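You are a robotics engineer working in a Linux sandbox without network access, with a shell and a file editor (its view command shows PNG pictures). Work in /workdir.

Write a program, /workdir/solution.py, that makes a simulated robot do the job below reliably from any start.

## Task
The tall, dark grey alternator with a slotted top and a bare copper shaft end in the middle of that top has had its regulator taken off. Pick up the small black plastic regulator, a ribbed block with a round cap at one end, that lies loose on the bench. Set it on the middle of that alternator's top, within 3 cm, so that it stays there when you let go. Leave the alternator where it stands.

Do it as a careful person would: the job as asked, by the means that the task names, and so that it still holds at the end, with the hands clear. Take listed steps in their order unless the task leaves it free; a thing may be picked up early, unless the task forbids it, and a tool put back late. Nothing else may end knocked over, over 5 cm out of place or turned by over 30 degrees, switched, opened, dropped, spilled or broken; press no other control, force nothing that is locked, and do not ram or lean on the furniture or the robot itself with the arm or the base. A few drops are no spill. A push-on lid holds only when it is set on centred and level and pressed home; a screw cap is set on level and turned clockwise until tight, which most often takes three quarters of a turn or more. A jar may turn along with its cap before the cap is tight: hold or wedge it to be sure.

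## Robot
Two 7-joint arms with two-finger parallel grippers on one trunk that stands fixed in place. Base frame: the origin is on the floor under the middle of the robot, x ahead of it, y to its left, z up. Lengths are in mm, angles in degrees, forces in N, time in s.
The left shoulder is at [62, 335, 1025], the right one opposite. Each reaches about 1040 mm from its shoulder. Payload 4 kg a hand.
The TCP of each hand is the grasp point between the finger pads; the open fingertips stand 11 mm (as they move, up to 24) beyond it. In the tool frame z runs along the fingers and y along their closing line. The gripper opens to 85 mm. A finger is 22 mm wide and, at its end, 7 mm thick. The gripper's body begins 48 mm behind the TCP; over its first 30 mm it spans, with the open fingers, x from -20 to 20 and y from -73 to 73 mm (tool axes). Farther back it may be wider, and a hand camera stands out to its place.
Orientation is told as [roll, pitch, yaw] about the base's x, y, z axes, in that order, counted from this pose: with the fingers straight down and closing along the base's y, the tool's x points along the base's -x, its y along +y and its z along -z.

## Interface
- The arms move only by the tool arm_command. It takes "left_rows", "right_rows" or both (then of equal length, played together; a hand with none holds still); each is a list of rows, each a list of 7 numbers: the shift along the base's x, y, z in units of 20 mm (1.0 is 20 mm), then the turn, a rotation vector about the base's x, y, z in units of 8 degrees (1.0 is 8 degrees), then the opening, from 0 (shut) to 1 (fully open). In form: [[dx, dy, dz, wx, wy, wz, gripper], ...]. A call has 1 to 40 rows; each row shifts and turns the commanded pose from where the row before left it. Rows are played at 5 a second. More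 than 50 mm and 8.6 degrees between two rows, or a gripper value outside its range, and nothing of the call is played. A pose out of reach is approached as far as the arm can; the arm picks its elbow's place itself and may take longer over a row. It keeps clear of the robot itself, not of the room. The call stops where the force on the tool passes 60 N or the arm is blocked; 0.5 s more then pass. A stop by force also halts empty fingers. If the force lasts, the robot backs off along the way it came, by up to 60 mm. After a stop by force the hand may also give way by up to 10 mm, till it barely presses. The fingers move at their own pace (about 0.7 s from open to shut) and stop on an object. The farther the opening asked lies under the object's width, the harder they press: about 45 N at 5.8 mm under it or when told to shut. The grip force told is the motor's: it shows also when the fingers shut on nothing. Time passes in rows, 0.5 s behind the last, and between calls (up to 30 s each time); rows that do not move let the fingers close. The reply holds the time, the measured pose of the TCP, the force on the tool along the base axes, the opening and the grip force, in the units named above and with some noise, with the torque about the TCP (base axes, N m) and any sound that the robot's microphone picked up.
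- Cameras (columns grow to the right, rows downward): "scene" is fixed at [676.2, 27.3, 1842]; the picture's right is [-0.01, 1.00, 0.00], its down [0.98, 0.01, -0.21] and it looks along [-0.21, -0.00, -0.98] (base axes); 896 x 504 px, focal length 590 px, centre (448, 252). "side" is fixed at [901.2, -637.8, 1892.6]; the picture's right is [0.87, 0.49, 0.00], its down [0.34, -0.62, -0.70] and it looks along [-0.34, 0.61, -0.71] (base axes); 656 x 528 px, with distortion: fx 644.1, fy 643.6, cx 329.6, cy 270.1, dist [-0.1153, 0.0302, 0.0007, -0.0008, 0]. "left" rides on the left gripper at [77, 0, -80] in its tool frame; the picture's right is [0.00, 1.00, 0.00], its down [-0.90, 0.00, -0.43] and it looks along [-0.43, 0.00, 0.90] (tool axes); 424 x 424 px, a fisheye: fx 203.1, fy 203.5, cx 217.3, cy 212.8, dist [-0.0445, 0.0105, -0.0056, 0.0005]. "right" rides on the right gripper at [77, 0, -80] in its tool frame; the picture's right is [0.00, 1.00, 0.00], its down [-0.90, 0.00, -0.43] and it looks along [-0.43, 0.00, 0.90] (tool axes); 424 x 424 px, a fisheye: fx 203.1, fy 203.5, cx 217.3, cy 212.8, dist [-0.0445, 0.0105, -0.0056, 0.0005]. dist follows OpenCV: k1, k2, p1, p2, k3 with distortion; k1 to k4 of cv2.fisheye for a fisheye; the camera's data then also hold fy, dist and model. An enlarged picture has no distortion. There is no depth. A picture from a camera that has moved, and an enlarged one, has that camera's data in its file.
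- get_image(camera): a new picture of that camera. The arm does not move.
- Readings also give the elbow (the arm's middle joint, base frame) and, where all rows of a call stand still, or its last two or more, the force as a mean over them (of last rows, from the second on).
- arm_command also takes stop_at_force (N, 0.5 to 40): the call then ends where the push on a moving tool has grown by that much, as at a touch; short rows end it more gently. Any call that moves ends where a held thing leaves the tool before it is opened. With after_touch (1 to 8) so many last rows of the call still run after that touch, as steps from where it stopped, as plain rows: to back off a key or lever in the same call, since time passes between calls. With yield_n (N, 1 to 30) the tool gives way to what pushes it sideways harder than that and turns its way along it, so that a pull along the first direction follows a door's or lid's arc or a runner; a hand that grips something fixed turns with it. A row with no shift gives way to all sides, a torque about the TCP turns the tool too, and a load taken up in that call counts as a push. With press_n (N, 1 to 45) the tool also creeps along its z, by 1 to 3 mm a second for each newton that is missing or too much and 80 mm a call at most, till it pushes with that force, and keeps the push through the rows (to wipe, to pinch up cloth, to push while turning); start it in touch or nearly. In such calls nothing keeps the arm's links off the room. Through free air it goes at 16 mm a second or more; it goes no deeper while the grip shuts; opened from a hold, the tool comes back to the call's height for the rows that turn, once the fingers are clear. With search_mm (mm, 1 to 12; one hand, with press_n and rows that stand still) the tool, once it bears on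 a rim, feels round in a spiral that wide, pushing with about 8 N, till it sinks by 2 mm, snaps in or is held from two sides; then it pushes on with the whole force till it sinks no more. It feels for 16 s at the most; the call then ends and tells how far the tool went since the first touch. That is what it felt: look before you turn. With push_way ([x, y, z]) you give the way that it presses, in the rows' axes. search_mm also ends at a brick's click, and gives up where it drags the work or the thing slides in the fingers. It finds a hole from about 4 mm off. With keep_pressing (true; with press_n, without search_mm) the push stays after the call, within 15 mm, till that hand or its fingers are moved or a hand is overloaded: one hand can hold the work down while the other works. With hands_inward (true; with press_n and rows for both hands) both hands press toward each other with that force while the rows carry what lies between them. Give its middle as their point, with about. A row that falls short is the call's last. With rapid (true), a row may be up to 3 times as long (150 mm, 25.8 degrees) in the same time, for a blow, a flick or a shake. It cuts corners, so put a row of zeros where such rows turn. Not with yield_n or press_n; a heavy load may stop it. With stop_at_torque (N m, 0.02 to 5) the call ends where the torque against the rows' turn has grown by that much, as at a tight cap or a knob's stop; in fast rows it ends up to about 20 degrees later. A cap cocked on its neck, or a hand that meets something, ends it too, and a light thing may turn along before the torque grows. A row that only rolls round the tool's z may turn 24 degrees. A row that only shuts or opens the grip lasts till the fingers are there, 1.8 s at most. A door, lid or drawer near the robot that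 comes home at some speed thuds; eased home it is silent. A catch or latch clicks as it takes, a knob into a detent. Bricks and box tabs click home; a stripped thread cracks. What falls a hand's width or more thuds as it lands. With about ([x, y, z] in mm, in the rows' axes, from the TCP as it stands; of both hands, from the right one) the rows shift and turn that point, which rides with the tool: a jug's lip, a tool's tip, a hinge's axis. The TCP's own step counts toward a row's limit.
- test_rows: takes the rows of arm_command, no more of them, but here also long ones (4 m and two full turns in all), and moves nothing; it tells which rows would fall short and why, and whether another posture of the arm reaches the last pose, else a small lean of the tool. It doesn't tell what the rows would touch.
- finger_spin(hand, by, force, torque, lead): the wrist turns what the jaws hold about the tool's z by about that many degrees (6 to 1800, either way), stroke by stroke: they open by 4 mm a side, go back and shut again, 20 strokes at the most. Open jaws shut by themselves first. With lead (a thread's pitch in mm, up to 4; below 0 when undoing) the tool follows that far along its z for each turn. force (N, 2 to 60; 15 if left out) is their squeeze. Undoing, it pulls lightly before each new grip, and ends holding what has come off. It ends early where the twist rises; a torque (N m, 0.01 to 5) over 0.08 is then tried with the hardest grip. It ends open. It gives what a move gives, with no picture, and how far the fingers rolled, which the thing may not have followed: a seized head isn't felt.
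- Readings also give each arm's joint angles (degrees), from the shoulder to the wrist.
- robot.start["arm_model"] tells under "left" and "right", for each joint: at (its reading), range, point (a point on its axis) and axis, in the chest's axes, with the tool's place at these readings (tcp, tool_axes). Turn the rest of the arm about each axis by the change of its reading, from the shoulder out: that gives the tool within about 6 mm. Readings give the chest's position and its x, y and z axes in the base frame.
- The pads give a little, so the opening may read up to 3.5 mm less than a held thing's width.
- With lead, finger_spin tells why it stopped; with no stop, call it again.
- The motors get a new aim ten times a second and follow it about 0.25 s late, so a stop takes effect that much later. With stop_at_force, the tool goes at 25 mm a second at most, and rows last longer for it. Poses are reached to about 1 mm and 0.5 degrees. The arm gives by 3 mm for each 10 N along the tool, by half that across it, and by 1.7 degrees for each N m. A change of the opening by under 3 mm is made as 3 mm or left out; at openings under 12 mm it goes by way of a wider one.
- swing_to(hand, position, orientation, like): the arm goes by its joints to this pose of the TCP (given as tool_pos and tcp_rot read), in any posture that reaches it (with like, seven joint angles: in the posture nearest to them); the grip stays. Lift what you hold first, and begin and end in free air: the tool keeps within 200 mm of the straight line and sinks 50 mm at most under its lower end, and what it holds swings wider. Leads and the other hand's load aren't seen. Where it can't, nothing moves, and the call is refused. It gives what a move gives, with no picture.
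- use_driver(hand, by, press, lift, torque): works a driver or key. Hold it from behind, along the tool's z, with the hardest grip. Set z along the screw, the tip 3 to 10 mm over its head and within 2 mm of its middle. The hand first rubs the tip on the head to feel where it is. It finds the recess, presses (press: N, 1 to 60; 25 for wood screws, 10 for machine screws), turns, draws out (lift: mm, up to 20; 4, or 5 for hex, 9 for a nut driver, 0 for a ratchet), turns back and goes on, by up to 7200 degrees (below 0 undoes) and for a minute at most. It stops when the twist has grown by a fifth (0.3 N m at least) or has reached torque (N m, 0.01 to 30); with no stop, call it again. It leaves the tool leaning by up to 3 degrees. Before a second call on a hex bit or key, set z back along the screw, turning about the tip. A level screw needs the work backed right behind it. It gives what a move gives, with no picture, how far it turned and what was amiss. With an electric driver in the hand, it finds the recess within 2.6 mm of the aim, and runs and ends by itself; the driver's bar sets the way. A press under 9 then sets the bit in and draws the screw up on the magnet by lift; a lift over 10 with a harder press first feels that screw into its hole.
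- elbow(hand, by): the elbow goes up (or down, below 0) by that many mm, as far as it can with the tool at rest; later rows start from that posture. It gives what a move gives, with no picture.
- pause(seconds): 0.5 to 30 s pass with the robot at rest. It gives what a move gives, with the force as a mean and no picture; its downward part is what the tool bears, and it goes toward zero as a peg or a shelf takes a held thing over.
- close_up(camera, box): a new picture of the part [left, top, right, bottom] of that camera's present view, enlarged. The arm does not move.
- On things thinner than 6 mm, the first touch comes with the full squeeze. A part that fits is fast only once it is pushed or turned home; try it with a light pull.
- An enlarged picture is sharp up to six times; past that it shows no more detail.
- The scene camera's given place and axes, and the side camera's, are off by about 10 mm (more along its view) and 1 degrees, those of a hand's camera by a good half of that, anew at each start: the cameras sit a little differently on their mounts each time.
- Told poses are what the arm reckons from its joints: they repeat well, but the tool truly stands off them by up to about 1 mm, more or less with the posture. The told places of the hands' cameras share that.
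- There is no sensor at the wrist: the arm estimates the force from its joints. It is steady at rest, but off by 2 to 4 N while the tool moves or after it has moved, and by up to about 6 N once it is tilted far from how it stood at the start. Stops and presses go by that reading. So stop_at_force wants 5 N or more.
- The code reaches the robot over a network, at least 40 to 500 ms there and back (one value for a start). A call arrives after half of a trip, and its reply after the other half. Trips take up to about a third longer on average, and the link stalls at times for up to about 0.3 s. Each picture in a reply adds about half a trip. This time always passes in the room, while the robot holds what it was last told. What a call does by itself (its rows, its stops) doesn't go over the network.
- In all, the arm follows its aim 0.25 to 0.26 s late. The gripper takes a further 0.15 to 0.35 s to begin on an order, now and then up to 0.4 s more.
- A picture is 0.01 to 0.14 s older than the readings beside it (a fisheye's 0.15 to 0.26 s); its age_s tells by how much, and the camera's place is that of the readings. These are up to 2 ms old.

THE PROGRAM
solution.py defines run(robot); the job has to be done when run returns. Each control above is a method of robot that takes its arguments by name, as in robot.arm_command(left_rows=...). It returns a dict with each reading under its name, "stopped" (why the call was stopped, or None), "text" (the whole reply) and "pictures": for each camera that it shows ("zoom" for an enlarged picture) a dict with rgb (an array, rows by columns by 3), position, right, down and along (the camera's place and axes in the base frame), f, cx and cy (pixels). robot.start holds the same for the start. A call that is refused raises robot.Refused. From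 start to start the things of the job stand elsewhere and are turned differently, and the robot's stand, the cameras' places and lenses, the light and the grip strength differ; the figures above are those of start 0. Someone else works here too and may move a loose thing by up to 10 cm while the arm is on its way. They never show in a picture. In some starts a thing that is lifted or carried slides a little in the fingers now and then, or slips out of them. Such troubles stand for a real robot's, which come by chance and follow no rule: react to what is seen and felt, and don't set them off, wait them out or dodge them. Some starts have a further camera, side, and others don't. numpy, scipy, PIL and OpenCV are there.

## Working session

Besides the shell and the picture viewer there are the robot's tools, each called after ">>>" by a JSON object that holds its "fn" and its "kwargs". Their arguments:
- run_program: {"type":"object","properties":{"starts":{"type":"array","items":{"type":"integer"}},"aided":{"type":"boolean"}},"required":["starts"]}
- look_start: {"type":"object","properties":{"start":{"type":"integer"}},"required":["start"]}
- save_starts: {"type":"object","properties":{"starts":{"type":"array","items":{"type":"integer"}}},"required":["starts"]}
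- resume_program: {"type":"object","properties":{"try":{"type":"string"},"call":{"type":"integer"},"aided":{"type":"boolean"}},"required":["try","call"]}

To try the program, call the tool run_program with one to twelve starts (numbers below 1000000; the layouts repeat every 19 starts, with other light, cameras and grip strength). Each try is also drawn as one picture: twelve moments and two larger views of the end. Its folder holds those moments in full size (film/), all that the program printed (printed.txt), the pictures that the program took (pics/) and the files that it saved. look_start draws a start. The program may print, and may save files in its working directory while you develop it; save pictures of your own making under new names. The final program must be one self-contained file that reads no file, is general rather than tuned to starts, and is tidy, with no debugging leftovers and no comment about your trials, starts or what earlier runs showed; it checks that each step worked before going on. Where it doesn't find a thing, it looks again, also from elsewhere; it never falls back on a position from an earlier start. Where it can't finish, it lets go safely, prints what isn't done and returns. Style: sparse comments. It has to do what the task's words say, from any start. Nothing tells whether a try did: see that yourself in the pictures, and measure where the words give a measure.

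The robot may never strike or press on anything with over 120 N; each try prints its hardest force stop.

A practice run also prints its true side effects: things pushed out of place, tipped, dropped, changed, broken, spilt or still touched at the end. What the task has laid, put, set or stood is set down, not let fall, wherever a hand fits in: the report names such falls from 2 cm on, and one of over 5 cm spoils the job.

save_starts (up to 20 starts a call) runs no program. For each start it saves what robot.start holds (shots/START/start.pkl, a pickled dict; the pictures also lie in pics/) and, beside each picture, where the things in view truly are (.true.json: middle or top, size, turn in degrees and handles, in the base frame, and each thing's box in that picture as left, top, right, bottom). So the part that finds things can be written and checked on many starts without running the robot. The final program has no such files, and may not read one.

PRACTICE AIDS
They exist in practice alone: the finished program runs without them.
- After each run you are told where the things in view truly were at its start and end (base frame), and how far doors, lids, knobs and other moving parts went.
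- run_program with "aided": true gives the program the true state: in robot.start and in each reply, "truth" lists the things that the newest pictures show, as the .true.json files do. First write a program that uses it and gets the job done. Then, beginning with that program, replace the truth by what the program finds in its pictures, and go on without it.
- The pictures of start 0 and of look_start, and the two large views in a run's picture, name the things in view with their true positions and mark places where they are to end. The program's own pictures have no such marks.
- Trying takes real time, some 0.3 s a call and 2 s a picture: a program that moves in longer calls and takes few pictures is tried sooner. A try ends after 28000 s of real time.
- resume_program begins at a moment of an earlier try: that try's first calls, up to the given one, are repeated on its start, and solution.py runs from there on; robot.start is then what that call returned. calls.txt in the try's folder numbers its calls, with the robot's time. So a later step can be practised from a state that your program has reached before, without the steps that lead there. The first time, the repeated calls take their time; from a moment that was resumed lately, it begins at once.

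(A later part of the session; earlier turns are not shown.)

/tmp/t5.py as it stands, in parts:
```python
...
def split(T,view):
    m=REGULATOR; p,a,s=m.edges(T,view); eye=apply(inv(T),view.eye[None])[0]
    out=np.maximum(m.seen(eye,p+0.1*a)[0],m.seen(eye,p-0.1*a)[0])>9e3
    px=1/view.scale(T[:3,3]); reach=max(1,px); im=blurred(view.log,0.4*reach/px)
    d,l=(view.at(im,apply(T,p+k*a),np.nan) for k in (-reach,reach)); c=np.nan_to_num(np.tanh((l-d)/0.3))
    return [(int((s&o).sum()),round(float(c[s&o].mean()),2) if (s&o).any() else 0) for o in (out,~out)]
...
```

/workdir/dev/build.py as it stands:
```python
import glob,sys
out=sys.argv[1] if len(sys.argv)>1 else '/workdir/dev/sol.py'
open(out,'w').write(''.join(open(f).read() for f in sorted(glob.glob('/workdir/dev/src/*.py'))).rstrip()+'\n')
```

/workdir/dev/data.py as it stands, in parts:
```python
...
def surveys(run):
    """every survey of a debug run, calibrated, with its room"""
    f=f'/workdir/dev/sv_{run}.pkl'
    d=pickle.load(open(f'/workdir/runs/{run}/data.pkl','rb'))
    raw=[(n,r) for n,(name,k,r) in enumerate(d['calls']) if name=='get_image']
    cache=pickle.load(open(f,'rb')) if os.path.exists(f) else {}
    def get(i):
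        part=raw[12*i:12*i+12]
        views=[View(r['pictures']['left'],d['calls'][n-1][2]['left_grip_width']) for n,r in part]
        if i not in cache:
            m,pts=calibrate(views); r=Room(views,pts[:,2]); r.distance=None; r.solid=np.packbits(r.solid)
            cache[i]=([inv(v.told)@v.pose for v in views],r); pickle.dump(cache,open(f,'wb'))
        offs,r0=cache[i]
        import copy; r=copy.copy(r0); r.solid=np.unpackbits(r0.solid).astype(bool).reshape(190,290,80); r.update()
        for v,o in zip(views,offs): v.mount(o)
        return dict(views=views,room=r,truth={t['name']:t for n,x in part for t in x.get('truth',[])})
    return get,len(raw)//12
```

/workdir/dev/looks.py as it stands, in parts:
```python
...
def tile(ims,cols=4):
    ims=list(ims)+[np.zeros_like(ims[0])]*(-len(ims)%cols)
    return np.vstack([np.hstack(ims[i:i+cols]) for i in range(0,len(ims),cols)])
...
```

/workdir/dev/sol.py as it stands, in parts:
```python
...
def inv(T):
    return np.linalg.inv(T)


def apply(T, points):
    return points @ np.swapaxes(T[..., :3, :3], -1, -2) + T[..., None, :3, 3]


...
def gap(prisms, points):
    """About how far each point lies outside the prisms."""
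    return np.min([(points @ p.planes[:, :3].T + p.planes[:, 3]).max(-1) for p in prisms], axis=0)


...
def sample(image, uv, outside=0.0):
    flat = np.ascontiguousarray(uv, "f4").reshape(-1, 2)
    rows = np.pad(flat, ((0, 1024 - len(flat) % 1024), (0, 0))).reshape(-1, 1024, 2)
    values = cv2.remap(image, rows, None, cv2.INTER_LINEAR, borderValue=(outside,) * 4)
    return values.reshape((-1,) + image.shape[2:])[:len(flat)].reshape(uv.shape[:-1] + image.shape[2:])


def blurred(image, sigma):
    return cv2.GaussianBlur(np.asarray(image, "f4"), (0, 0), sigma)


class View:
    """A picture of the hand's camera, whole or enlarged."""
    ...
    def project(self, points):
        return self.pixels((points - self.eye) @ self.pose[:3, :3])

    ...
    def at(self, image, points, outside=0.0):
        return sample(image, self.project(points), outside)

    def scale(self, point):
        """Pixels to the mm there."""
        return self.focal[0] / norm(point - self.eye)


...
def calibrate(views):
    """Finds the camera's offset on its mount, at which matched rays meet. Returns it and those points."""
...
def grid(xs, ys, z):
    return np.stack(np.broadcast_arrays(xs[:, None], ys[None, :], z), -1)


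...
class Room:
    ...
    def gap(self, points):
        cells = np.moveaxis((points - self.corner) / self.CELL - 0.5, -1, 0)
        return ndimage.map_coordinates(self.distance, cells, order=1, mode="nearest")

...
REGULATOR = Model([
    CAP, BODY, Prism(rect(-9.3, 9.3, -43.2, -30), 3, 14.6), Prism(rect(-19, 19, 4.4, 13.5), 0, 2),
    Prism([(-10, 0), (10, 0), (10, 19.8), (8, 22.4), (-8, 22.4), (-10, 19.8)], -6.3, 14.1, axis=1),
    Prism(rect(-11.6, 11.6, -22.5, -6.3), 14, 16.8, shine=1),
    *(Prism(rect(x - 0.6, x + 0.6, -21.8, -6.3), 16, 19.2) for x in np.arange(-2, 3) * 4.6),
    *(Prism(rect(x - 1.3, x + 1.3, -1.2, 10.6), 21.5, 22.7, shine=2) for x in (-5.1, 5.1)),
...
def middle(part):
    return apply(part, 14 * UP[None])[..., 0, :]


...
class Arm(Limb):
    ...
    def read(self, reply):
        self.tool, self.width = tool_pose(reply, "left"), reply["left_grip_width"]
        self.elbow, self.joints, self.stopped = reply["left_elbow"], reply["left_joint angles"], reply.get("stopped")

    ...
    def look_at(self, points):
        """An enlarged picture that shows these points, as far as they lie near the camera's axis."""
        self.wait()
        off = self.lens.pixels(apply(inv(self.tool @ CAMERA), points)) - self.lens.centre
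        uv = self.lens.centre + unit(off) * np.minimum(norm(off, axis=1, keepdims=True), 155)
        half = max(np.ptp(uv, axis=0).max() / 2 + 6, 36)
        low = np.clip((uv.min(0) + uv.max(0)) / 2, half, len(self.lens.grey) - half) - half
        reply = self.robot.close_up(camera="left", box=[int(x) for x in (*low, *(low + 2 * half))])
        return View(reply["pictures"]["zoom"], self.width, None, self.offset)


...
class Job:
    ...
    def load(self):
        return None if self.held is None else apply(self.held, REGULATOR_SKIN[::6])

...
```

View /tmp/a.png

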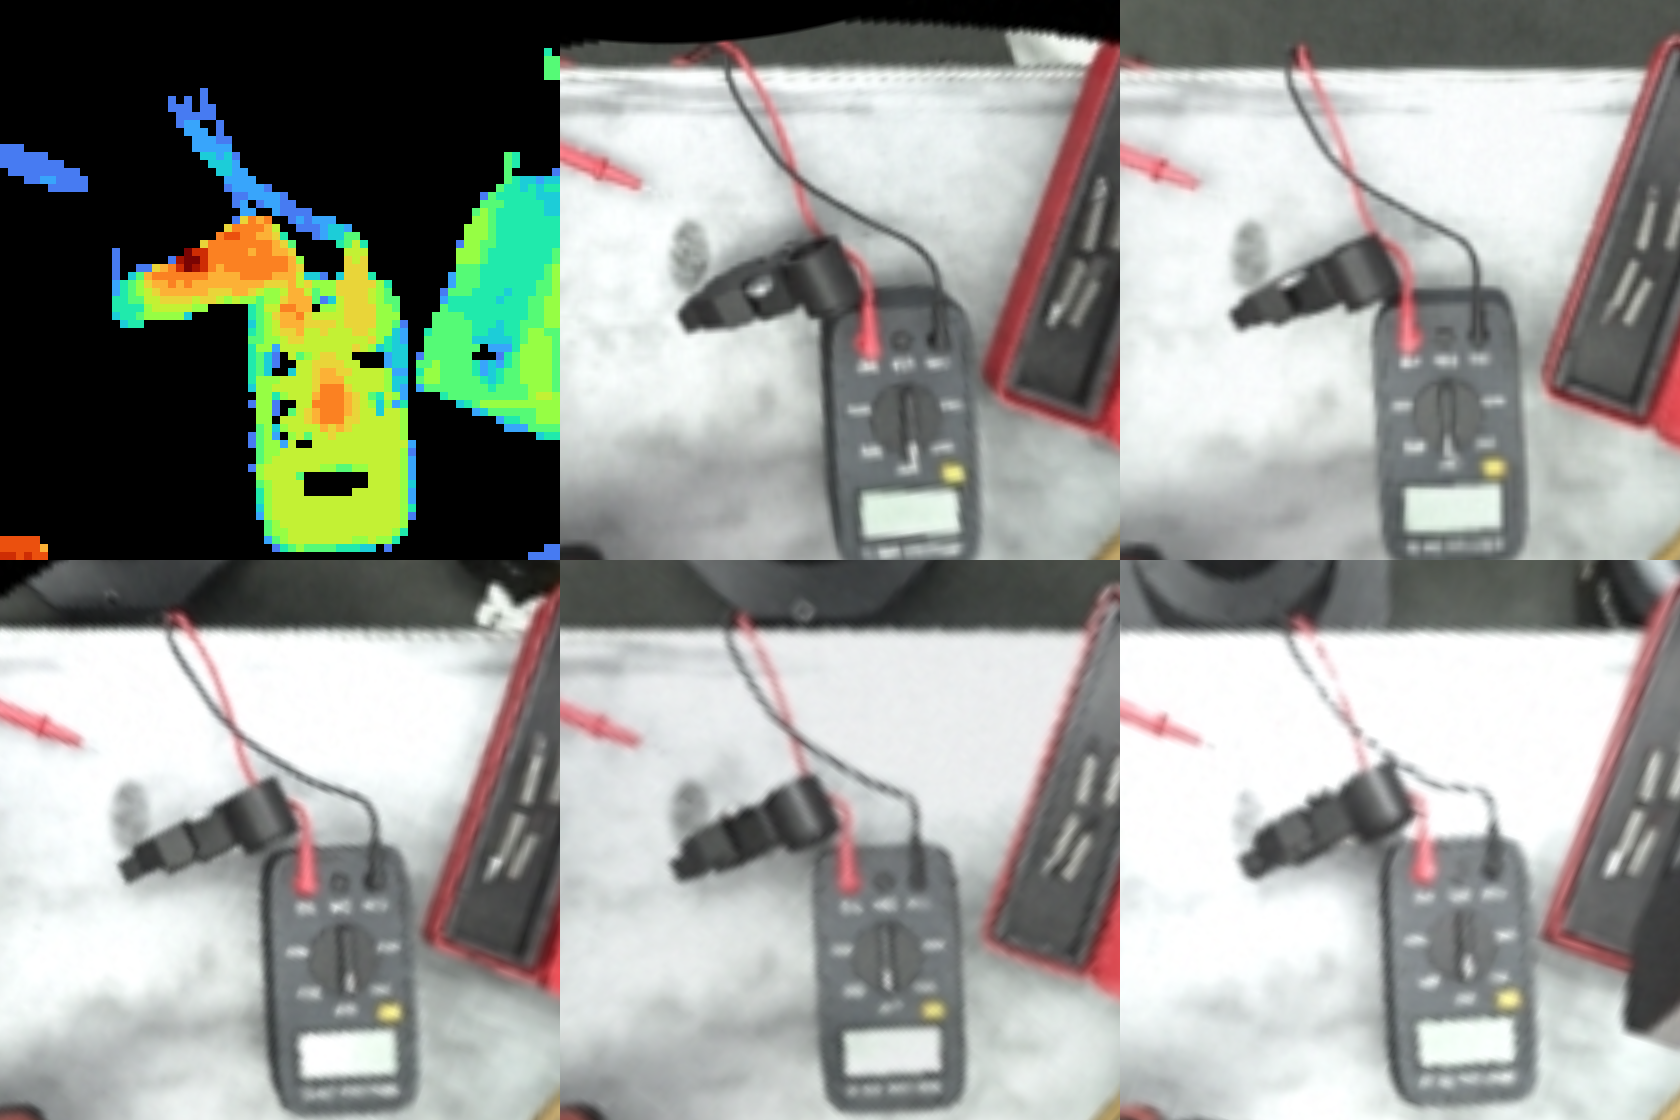

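```bash
cd /workdir; python3 - <<'E'
import cv2,numpy as np
a=cv2.imread('start0/pics/000_scene.png'); b=cv2.imread('start0/pics/000_side.png'); c=cv2.imread('start0/pics/000_right.png')
import glob
print(glob.glob('shots/200/pics/*'))
h=528
f=lambda im: cv2.resize(im,(int(im.shape[1]*h/im.shape[0]),h))
cv2.imwrite('/tmp/a.png',np.hstack([f(cv2.imread(p)) for p in sorted(glob.glob('shots/200/pics/*.png')) if 'left' not in p]))
E
python3 - <<'E'
import pickle,glob,numpy as np
for f in sorted(glob.glob('/workdir/shots/2*/start.pkl')):
    s=pickle.load(open(f,'rb')); print(f.split('/')[-2], s['right_tool_pos'], s['right_tcp_rot'], s['right_joint angles'], s['chest position'])
E
```

```text
['shots/200/pics/000_scene.png', 'shots/200/pics/000_left.json', 'shots/200/pics/000_left.png', 'shots/200/pics/000_side.true.json', 'shots/200/pics/000_scene.json', 'shots/200/pics/000_scene.true.json', 'shots/200/pics/000_right.true.json', 'shots/200/pics/000_right.png', 'shots/200/pics/000_left.true.json', 'shots/200/pics/000_side.json', 'shots/200/pics/000_right.json', 'shots/200/pics/000_side.png']
2 [347.5, -143.2, 1183.1] [0.0, 0.0, 0.0] [32.4, 4.4, -0.4, 76.8, 0.0, 98.8, 147.2] [0.2, 0.1, 1024.9]
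200 [337.6, -165.3, 1183.1] [0.0, 0.0, 0.0] [30.7, 1.6, 0.3, 79.8, 0.0, 98.6, 149.6] [0.1, 0.0, 1024.7]
201 [360.3, -108.0, 1182.9] [0.0, 0.0, 0.0] [33.2, 8.8, -3.8, 71.7, 0.6, 99.5, 143.1] [0.1, 0.1, 1024.7]
202 [335.9, -169.2, 1183.2] [0.2, 0.0, -0.1] [26.6, 1.2, -3.4, 80.2, 0.0, 98.5, 150.0] [-0.0, -0.1, 1025.0]
203 [336.0, -169.1, 1205.4] [0.0, 0.0, 0.0] [32.0, 1.7, 2.1, 75.5, -0.1, 102.8, 150.0] [0.0, -0.0, 1024.8]
204 [353.3, -130.9, 1213.9] [-0.1, 0.0, -0.1] [30.8, 7.1, -3.9, 68.0, 0.5, 105.0, 145.3] [-0.2, -0.1, 1024.8]
205 [369.4, -69.5, 1182.7] [0.0, 0.0, 0.0] [40.6, 13.1, 1.0, 66.4, -0.3, 100.6, 140.4] [0.0, 0.1, 1024.6]
206 [354.3, -126.6, 1182.7] [0.0, 0.1, 0.0] [33.9, 6.5, -0.7, 74.5, 0.1, 99.1, 145.4] [-0.1, 0.1, 1024.7]
207 [338.0, -165.6, 1227.6] [0.0, -0.1, -0.2] [30.6, 3.0, 0.3, 69.9, 0.0, 107.0, 149.5] [0.0, 0.0, 1024.9]
208 [364.1, -95.8, 1183.4] [0.1, -0.1, 0.0] [36.2, 10.1, -1.5, 70.1, 0.2, 99.7, 142.3] [0.1, 0.1, 1024.9]
209 [358.8, -112.1, 1223.8] [0.1, 0.0, -0.1] [30.9, 9.8, -6.5, 63.0, 1.1, 107.3, 142.9] [-0.1, 0.1, 1024.7]
210 [342.1, -156.8, 1183.2] [0.0, 0.0, 0.0] [28.0, 2.8, -3.6, 78.4, 0.1, 98.7, 148.4] [0.1, -0.0, 1024.8]
211 [336.5, -168.7, 1183.1] [0.0, 0.0, 0.0] [30.2, 1.2, 0.2, 80.2, 0.0, 98.6, 150.0] [0.0, -0.0, 1024.8]
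212 [347.2, -144.2, 1215.0] [-0.1, 0.1, -0.1] [25.9, 5.6, -8.1, 69.5, 0.9, 105.1, 146.3] [-0.1, -0.0, 1024.8]
213 [340.5, -158.4, 1183.4] [0.1, -0.1, -0.2] [28.7, 2.5, -2.7, 78.8, 0.1, 98.6, 148.4] [0.1, 0.1, 1024.8]
214 [354.9, -124.5, 1182.7] [0.0, 0.1, 0.0] [34.2, 6.7, -0.5, 74.2, 0.0, 99.1, 145.3] [0.3, -0.1, 1024.7]
215 [348.7, -142.6, 1182.9] [-0.1, 0.0, 0.0] [32.4, 4.6, -0.5, 76.6, 0.1, 98.8, 147.1] [0.0, -0.1, 1024.8]
216 [355.9, -123.2, 1183.2] [0.0, -0.2, -0.1] [31.8, 7.0, -3.6, 73.9, 0.6, 99.1, 144.6] [-0.0, 0.1, 1024.8]
217 [334.5, -171.6, 1183.2] [0.0, 0.0, 0.0] [22.3, 1.1, -7.6, 80.3, 0.2, 98.6, 150.1] [-0.1, -0.0, 1025.0]
218 [360.6, -105.9, 1183.0] [0.0, -0.1, 0.1] [35.7, 8.8, -1.1, 71.6, 0.2, 99.4, 143.4] [0.1, -0.2, 1025.0]
219 [356.9, -118.5, 1182.6] [-0.1, 0.0, 0.1] [35.3, 7.4, -0.1, 73.4, 0.1, 99.2, 144.8] [0.1, 0.2, 1024.7]
```

View /tmp/a.png

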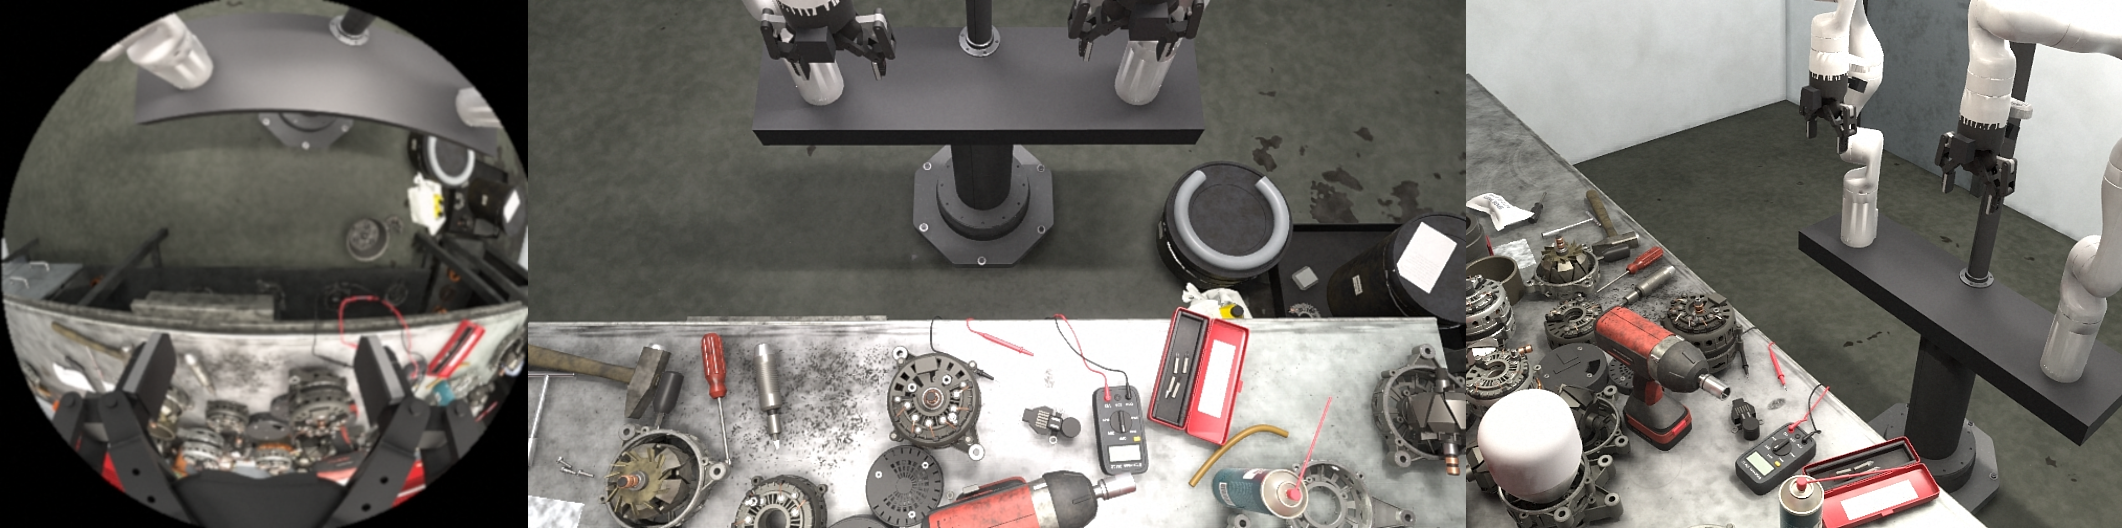

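```bash
cd /workdir; ls dev/sv_*.pkl; ls runs | tr '\n' ' '; du -sh runs; df -h /workdir | tail -1; cat dev/looks.py
```

```text
dev/sv_013_start8.pkl
dev/sv_015_start11.pkl
dev/sv_015_start6.pkl
dev/sv_015_start9.pkl
dev/sv_017_start14.pkl
dev/sv_018_start5.pkl
dev/sv_021_start18.pkl
dev/sv_029_start72.pkl
dev/sv_033_start84.pkl
dev/sv_036_start84.pkl
002_start0 003_start0 004_start0 005_start0 006_start0 007_start1 007_start7 007_start8 007_start9 008_start0 008_start14 008_start18 008_start8 009_start20 009_start26 009_start27 009_start28 009_start34 009_start35 009_start39 009_start45 009_start46 009_start47 009_start53 009_start54 010_start0 010_start1 010_start7 011_start7 012_start14 013_start1 013_start8 014_start8 015_start10 015_start11 015_start2 015_start3 015_start4 015_start5 015_start6 015_start9 016_start14 017_start14 017_start18 017_start2 017_start5 018_start12 018_start13 018_start15 018_start18 018_start2 018_start5 019_start14 019_start16 019_start17 019_start18 019_start19 019_start5 020_start14 021_start16 021_start17 021_start18 021_start19 021_start27 021_start5 022_start21 022_start22 022_start23 022_start24 023_start25 023_start29 023_start30 023_start31 024_start14 024_start3 025_start57 026_start58 026_start59 026_start60 026_start61 026_start62 026_start63 026_start64 026_start65 026_start66 026_start67 026_start68 026_start69 028_start61 028_start65 029_start62 029_start66 029_start69 029_start70 029_start71 029_start72 030_start72 031_start72 032_start73 032_start74 032_start75 032_start76 032_start77 032_start78 033_start79 033_start80 033_start81 033_start82 033_start83 033_start84 034_start84 035_start84 036_start84 3.7G	runs
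/dev/vda        252G  5.5G   76G   7% /
import sys; sys.path.insert(0,'/workdir/dev')
from data import *
def looks(run):
    d=pickle.load(open(f'/workdir/runs/{run}/data.pkl','rb')); out=[]
    for n,isreg,T0,(T,score),width,offset in d['looks']:
        r=d['calls'][n-1][2]
        out.append(dict(n=n,reg=isreg,T0=T0,T=T,score=score,view=View(r['pictures']['zoom'],width,None,offset),truth={t['name']:t for t in r.get('truth',[])}))
    return out
def tile(ims,cols=4):
    ims=list(ims)+[np.zeros_like(ims[0])]*(-len(ims)%cols)
    return np.vstack([np.hstack(ims[i:i+cols]) for i in range(0,len(ims),cols)])
if __name__=='__main__':
    ims=[]
    for a in sys.argv[1:]:
        run,ns=a.split(':'); L=looks(run)
        for n in map(int,ns.split(',')):
            l=[x for x in L if x['n']==n]; v=l[0]['view']; S=380
            im=draw(REGULATOR,l[0]['T'],v,S)
            if len(l)>1 and not l[-1]['reg']:
                p,_,s=ALTERNATOR.edges(l[-1]['T'],v)
                for u,w in v.project(apply(l[-1]['T'],p))*S/424: cv2.circle(im,(int(u),int(w)),1,(0,0,255),-1)
            cv2.putText(im,f"{run[4:]} #{n} "+' '.join(f"{x['score']:.2f}" for x in l),(4,14),0,0.5,(0,255,255),1); ims.append(im)
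    cv2.imwrite('/workdir/pics/a.png',tile(ims))
```

```bash
cd /workdir; cat > dev/cases.py <<'E'
import sys; sys.path.insert(0,'/workdir/dev')
from data import *
import glob,re
def build(run):
    f=f'/workdir/dev/case_{run}.pkl'
    if os.path.exists(f): return
    d=pickle.load(open(f'/workdir/runs/{run}/data.pkl','rb')); calls=d['calls']
    log=open(f'/workdir/runs/{run}/log.txt').read()
    out=[]
    for m in re.finditer(r'identify \(\S+\) #(\d+) (\d) views score',log):
        n,k=int(m[1]),int(m[2])
        nxt=[l for l in d['looks'] if l[0]>n and l[1]]
        if not nxt: continue
        part=nxt[0][2]
        if middle(part)[2]>1000: continue
        raw=[(i,r) for i,(name,_,r) in enumerate(calls[:n]) if name=='get_image'][-12:]
        pics=[(r['pictures']['left'],calls[i-1][2]['left_grip_width']) for i,r in raw]
        views=[View(*p) for p in pics]
        off,pts=calibrate(views)
        zooms=[(r['pictures']['zoom'],calls[i-1][2]['left_grip_width']) for i,(name,_,r) in enumerate(calls[:n]) if name=='close_up'][-k:]
        bench=float(re.findall(r'bench ([\d.]+)',log[:m.start()])[-1])
        out.append(dict(run=run,n=n,part=part,bench=bench,heights=pts[:,2],views=[(*p,None,inv(v.told)@v.pose) for p,v in zip(pics,views)],close=[(*z,None,off) for z in zooms]))
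    pickle.dump(out,open(f,'wb'))
def cases(pat='*'):
    for f in sorted(glob.glob(f'/workdir/dev/case_{pat}.pkl')):
        for c in pickle.load(open(f,'rb')):
            yield dict(c,views=[View(*a) for a in c['views']],close=[View(*a) for a in c['close']])
if __name__=='__main__':
    runs=[r for r in sorted(os.listdir('/workdir/runs')) if r[:3] in ('026','028','029','030','031','032','033','036')]
    for r in runs[int(sys.argv[1])::2]:
        try: build(r)
        except Exception as e: print(r,repr(e))
E
(OMP_NUM_THREADS=1 python3 dev/cases.py 0 & sleep 3; OMP_NUM_THREADS=1 python3 dev/cases.py 1; wait); ls dev/case_* | wc -l
```

```text
026_start62 FileNotFoundError(2, 'No such file or directory')
026_start66 FileNotFoundError(2, 'No such file or directory')
026_start69 FileNotFoundError(2, 'No such file or directory')
32
```

```bash
cd /workdir; cat > /tmp/t41.py <<'E'
import sys; sys.path.insert(0,'/workdir/dev')
from cases import *
def silhouette(view,T,grow):
    m=np.zeros(view.grey.shape,'u1')
    for p in REGULATOR.parts:
        cv2.fillConvexPoly(m,cv2.convexHull(np.round(view.project(apply(T,p.corners))).astype('i4')),1)
    return cv2.dilate(m,cv2.getStructuringElement(cv2.MORPH_ELLIPSE,(2*grow+1,)*2))
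def evid(view,part):
    k=view.scale(middle(part))
    n=2*int(3.5*k)+1; n=max(n,5)
    K=cv2.getStructuringElement(cv2.MORPH_ELLIPSE,(n,n))
    sil=silhouette(view,part,max(1,round(1.5*k)))
    colour=np.ptp(np.log(blurred(view.rgb,0.6)+15),axis=2)
    c=cv2.morphologyEx(colour,cv2.MORPH_TOPHAT,np.ones((2*n-1,2*n-1)))
    lg=blurred(view.log,0.6)
    d=cv2.morphologyEx(lg,cv2.MORPH_BLACKHAT,K)
    return np.clip(c/0.25,0,1),np.clip(d/0.4,0,1),(view.free*(1-sil)).astype('f4')
def run(c):
    part=c['part']; m=middle(part)
    P=np.stack(np.meshgrid(m[0]+np.arange(-64,65,2.),m[1]+np.arange(-64,65,2.),c['bench']+np.arange(6,62,2.),indexing='ij'),-1)
    g=gap(REGULATOR.parts,apply(inv(part),P.reshape(-1,3))).reshape(P.shape[:3])
    ok=(g>1.5)&(g<14); pts=P[ok]
    V=[];S=[]
    for v in c['views']+c['close']:
        a,b,f=evid(v,part); uv=v.project(pts); w=1 if v.bend is not None else 3
        s=sample(f,uv)*w; S.append(s); V.append([sample(a,uv)*s,sample(b,uv)*s])
    S=np.sum(S,0); V=np.sum(V,0)
    out=[]
    for x in V:
        r=np.zeros(P.shape[:3]); r[ok]=np.where(S>6,x/np.maximum(S,1),0); out.append(r)
    return P,out,g
if __name__=='__main__':
    ims=[]
    for c in cases(sys.argv[1]):
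        P,(a,b),g=run(c)
        print(c['run'],c['n'],middle(c['part']),'colour',[(a>t).sum() for t in (.5,.65,.8)],'dark',[(b>t).sum() for t in (.5,.65,.8)],flush=True)
        Q=grid(P[0,0,0,0]-1+np.arange(260)*.5,P[0,0,0,1]-1+np.arange(260)*.5,c['bench']+10)
        v=c['close'][0]; im=v.at(v.rgb,Q)[...,::-1].copy()
        r=np.dstack([b.max(2),(g.min(2)<0)*0.3,a.max(2)]); r=np.where(r>0.5,r,r*0.5)
        ims.append(np.hstack([im,cv2.resize((r*255).astype('u1'),(260,260),interpolation=0)]))
        cv2.putText(ims[-1],c['run'][:3]+c['run'][9:]+' '+str(c['n']),(262,14),0,0.5,(0,255,255),1)
    pickle.dump(ims,open('/tmp/ims.pkl','wb'))
    from looks import tile
    cv2.imwrite('/tmp/a.png',tile(ims[:18],3))
E
python3 /tmp/t41.py '*'
```

```text
026_start58 48 [701.87  92.33 893.62] colour [np.int64(0), np.int64(0), np.int64(0)] dark [np.int64(0), np.int64(0), np.int64(0)]
026_start59 48 [698.46  95.15 895.06] colour [np.int64(0), np.int64(0), np.int64(0)] dark [np.int64(0), np.int64(0), np.int64(0)]
026_start59 110 [626.96  78.18 894.83] colour [np.int64(1107), np.int64(751), np.int64(547)] dark [np.int64(0), np.int64(0), np.int64(0)]
026_start60 48 [719.64  96.05 893.76] colour [np.int64(0), np.int64(0), np.int64(0)] dark [np.int64(0), np.int64(0), np.int64(0)]
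026_start61 48 [666.66  98.82 895.61] colour [np.int64(0), np.int64(0), np.int64(0)] dark [np.int64(0), np.int64(0), np.int64(0)]
026_start61 305 [689.95  11.53 896.  ] colour [np.int64(0), np.int64(0), np.int64(0)] dark [np.int64(45), np.int64(1), np.int64(0)]
026_start61 367 [681.84  48.67 894.31] colour [np.int64(0), np.int64(0), np.int64(0)] dark [np.int64(0), np.int64(0), np.int64(0)]
026_start63 48 [749.97 117.86 896.18] colour [np.int64(0), np.int64(0), np.int64(0)] dark [np.int64(0), np.int64(0), np.int64(0)]
026_start64 46 [760.   128.06 895.9 ] colour [np.int64(0), np.int64(0), np.int64(0)] dark [np.int64(0), np.int64(0), np.int64(0)]
026_start67 48 [750.35 111.82 895.44] colour [np.int64(0), np.int64(0), np.int64(0)] dark [np.int64(0), np.int64(0), np.int64(0)]
026_start67 109 [749.96 112.73 894.11] colour [np.int64(0), np.int64(0), np.int64(0)] dark [np.int64(0), np.int64(0), np.int64(0)]
026_start68 50 [738.37 155.83 894.31] colour [np.int64(0), np.int64(0), np.int64(0)] dark [np.int64(0), np.int64(0), np.int64(0)]
028_start61 48 [667.02  98.83 894.06] colour [np.int64(0), np.int64(0), np.int64(0)] dark [np.int64(0), np.int64(0), np.int64(0)]
028_start65 52 [659.77  76.15 893.96] colour [np.int64(0), np.int64(0), np.int64(0)] dark [np.int64(0), np.int64(0), np.int64(0)]
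028_start65 181 [612.66  48.74 895.05] colour [np.int64(0), np.int64(0), np.int64(0)] dark [np.int64(0), np.int64(0), np.int64(0)]
029_start62 48 [744.88 110.82 895.64] colour [np.int64(0), np.int64(0), np.int64(0)] dark [np.int64(0), np.int64(0), np.int64(0)]
029_start66 48 [712.68  78.67 894.99] colour [np.int64(0), np.int64(0), np.int64(0)] dark [np.int64(0), np.int64(0), np.int64(0)]
029_start69 48 [689.57  60.42 895.8 ] colour [np.int64(0), np.int64(0), np.int64(0)] dark [np.int64(0), np.int64(0), np.int64(0)]
029_start70 46 [758.47  86.82 894.49] colour [np.int64(0), np.int64(0), np.int64(0)] dark [np.int64(0), np.int64(0), np.int64(0)]
029_start70 103 [777.38 109.68 897.15] colour [np.int64(0), np.int64(0), np.int64(0)] dark [np.int64(0), np.int64(0), np.int64(0)]
029_start71 46 [878.3  137.7  894.75] colour [np.int64(0), np.int64(0), np.int64(0)] dark [np.int64(4), np.int64(0), np.int64(0)]
029_start72 47 [661.7  164.2  894.87] colour [np.int64(0), np.int64(0), np.int64(0)] dark [np.int64(0), np.int64(0), np.int64(0)]
029_start72 103 [746.82 189.09 895.45] colour [np.int64(0), np.int64(0), np.int64(0)] dark [np.int64(0), np.int64(0), np.int64(0)]
029_start72 171 [738.83 188.39 894.88] colour [np.int64(0), np.int64(0), np.int64(0)] dark [np.int64(3), np.int64(0), np.int64(0)]
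029_start72 239 [739.35 187.79 893.86] colour [np.int64(3), np.int64(0), np.int64(0)] dark [np.int64(138), np.int64(1), np.int64(0)]
029_start72 301 [738.4  188.46 895.01] colour [np.int64(0), np.int64(0), np.int64(0)] dark [np.int64(111), np.int64(2), np.int64(0)]
029_start72 364 [739.22 188.   893.56] colour [np.int64(0), np.int64(0), np.int64(0)] dark [np.int64(181), np.int64(41), np.int64(0)]
031_start72 48 [739.14 188.45 894.54] colour [np.int64(0), np.int64(0), np.int64(0)] dark [np.int64(0), np.int64(0), np.int64(0)]
031_start72 112 [735.76 183.71 893.05] colour [np.int64(0), np.int64(0), np.int64(0)] dark [np.int64(0), np.int64(0), np.int64(0)]
032_start73 48 [706.98 107.91 895.82] colour [np.int64(0), np.int64(0), np.int64(0)] dark [np.int64(0), np.int64(0), np.int64(0)]
032_start73 112 [692.26 121.64 894.52] colour [np.int64(0), np.int64(0), np.int64(0)] dark [np.int64(0), np.int64(0), np.int64(0)]
032_start73 187 [659.22  99.   894.33] colour [np.int64(0), np.int64(0), np.int64(0)] dark [np.int64(0), np.int64(0), np.int64(0)]
032_start74 49 [708.62 111.85 893.73] colour [np.int64(0), np.int64(0), np.int64(0)] dark [np.int64(0), np.int64(0), np.int64(0)]
032_start75 48 [765.2  129.14 895.09] colour [np.int64(0), np.int64(0), np.int64(0)] dark [np.int64(0), np.int64(0), np.int64(0)]
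032_start76 48 [722.24 142.75 894.01] colour [np.int64(0), np.int64(0), np.int64(0)] dark [np.int64(0), np.int64(0), np.int64(0)]
032_start76 111 [701.09 154.88 894.91] colour [np.int64(0), np.int64(0), np.int64(0)] dark [np.int64(0), np.int64(0), np.int64(0)]
032_start77 48 [702.2   90.05 894.02] colour [np.int64(0), np.int64(0), np.int64(0)] dark [np.int64(0), np.int64(0), np.int64(0)]
032_start78 49 [696.79  95.96 893.83] colour [np.int64(0), np.int64(0), np.int64(0)] dark [np.int64(0), np.int64(0), np.int64(0)]
033_start79 48 [719.34  95.51 894.81] colour [np.int64(0), np.int64(0), np.int64(0)] dark [np.int64(0), np.int64(0), np.int64(0)]
033_start79 103 [736.54  28.44 896.01] colour [np.int64(23), np.int64(11), np.int64(0)] dark [np.int64(11), np.int64(0), np.int64(0)]
033_start80 48 [665.5   98.49 895.38] colour [np.int64(0), np.int64(0), np.int64(0)] dark [np.int64(0), np.int64(0), np.int64(0)]
033_start80 105 [656.74  46.44 895.24] colour [np.int64(0), np.int64(0), np.int64(0)] dark [np.int64(11), np.int64(0), np.int64(0)]
033_start81 47 [744.42 109.52 896.24] colour [np.int64(0), np.int64(0), np.int64(0)] dark [np.int64(0), np.int64(0), np.int64(0)]
033_start82 48 [751.15 116.24 894.8 ] colour [np.int64(0), np.int64(0), np.int64(0)] dark [np.int64(0), np.int64(0), np.int64(0)]
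033_start83 46 [760.75 129.11 894.6 ] colour [np.int64(0), np.int64(0), np.int64(0)] dark [np.int64(0), np.int64(0), np.int64(0)]
033_start84 48 [661.68  76.39 894.21] colour [np.int64(0), np.int64(0), np.int64(0)] dark [np.int64(0), np.int64(0), np.int64(0)]
033_start84 114 [580.22 100.68 891.56] colour [np.int64(960), np.int64(508), np.int64(300)] dark [np.int64(330), np.int64(87), np.int64(2)]
033_start84 193 [599.7   98.67 907.45] colour [np.int64(1152), np.int64(700), np.int64(443)] dark [np.int64(140), np.int64(25), np.int64(0)]
033_start84 239 [599.7   98.67 907.45] colour [np.int64(1155), np.int64(692), np.int64(403)] dark [np.int64(41), np.int64(4), np.int64(0)]
033_start84 316 [617.21  53.43 895.15] colour [np.int64(0), np.int64(0), np.int64(0)] dark [np.int64(1), np.int64(0), np.int64(0)]
033_start84 378 [614.49  52.85 894.5 ] colour [np.int64(0), np.int64(0), np.int64(0)] dark [np.int64(0), np.int64(0), np.int64(0)]
036_start84 50 [599.07  98.99 905.25] colour [np.int64(1137), np.int64(653), np.int64(351)] dark [np.int64(60), np.int64(5), np.int64(0)]
036_start84 109 [599.52  99.88 906.12] colour [np.int64(1082), np.int64(603), np.int64(356)] dark [np.int64(90), np.int64(7), np.int64(0)]
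```

```bash
cd /workdir; python3 - <<'E'
import pickle,sys,cv2
sys.path.insert(0,'dev')
from looks import tile
ims=pickle.load(open('/tmp/ims.pkl','rb'))
cv2.imwrite('/tmp/a.png',tile([ims[i] for i in (2,5,24,26,39,41,46,47,52)],3))
E
```

```text
(no output)
```

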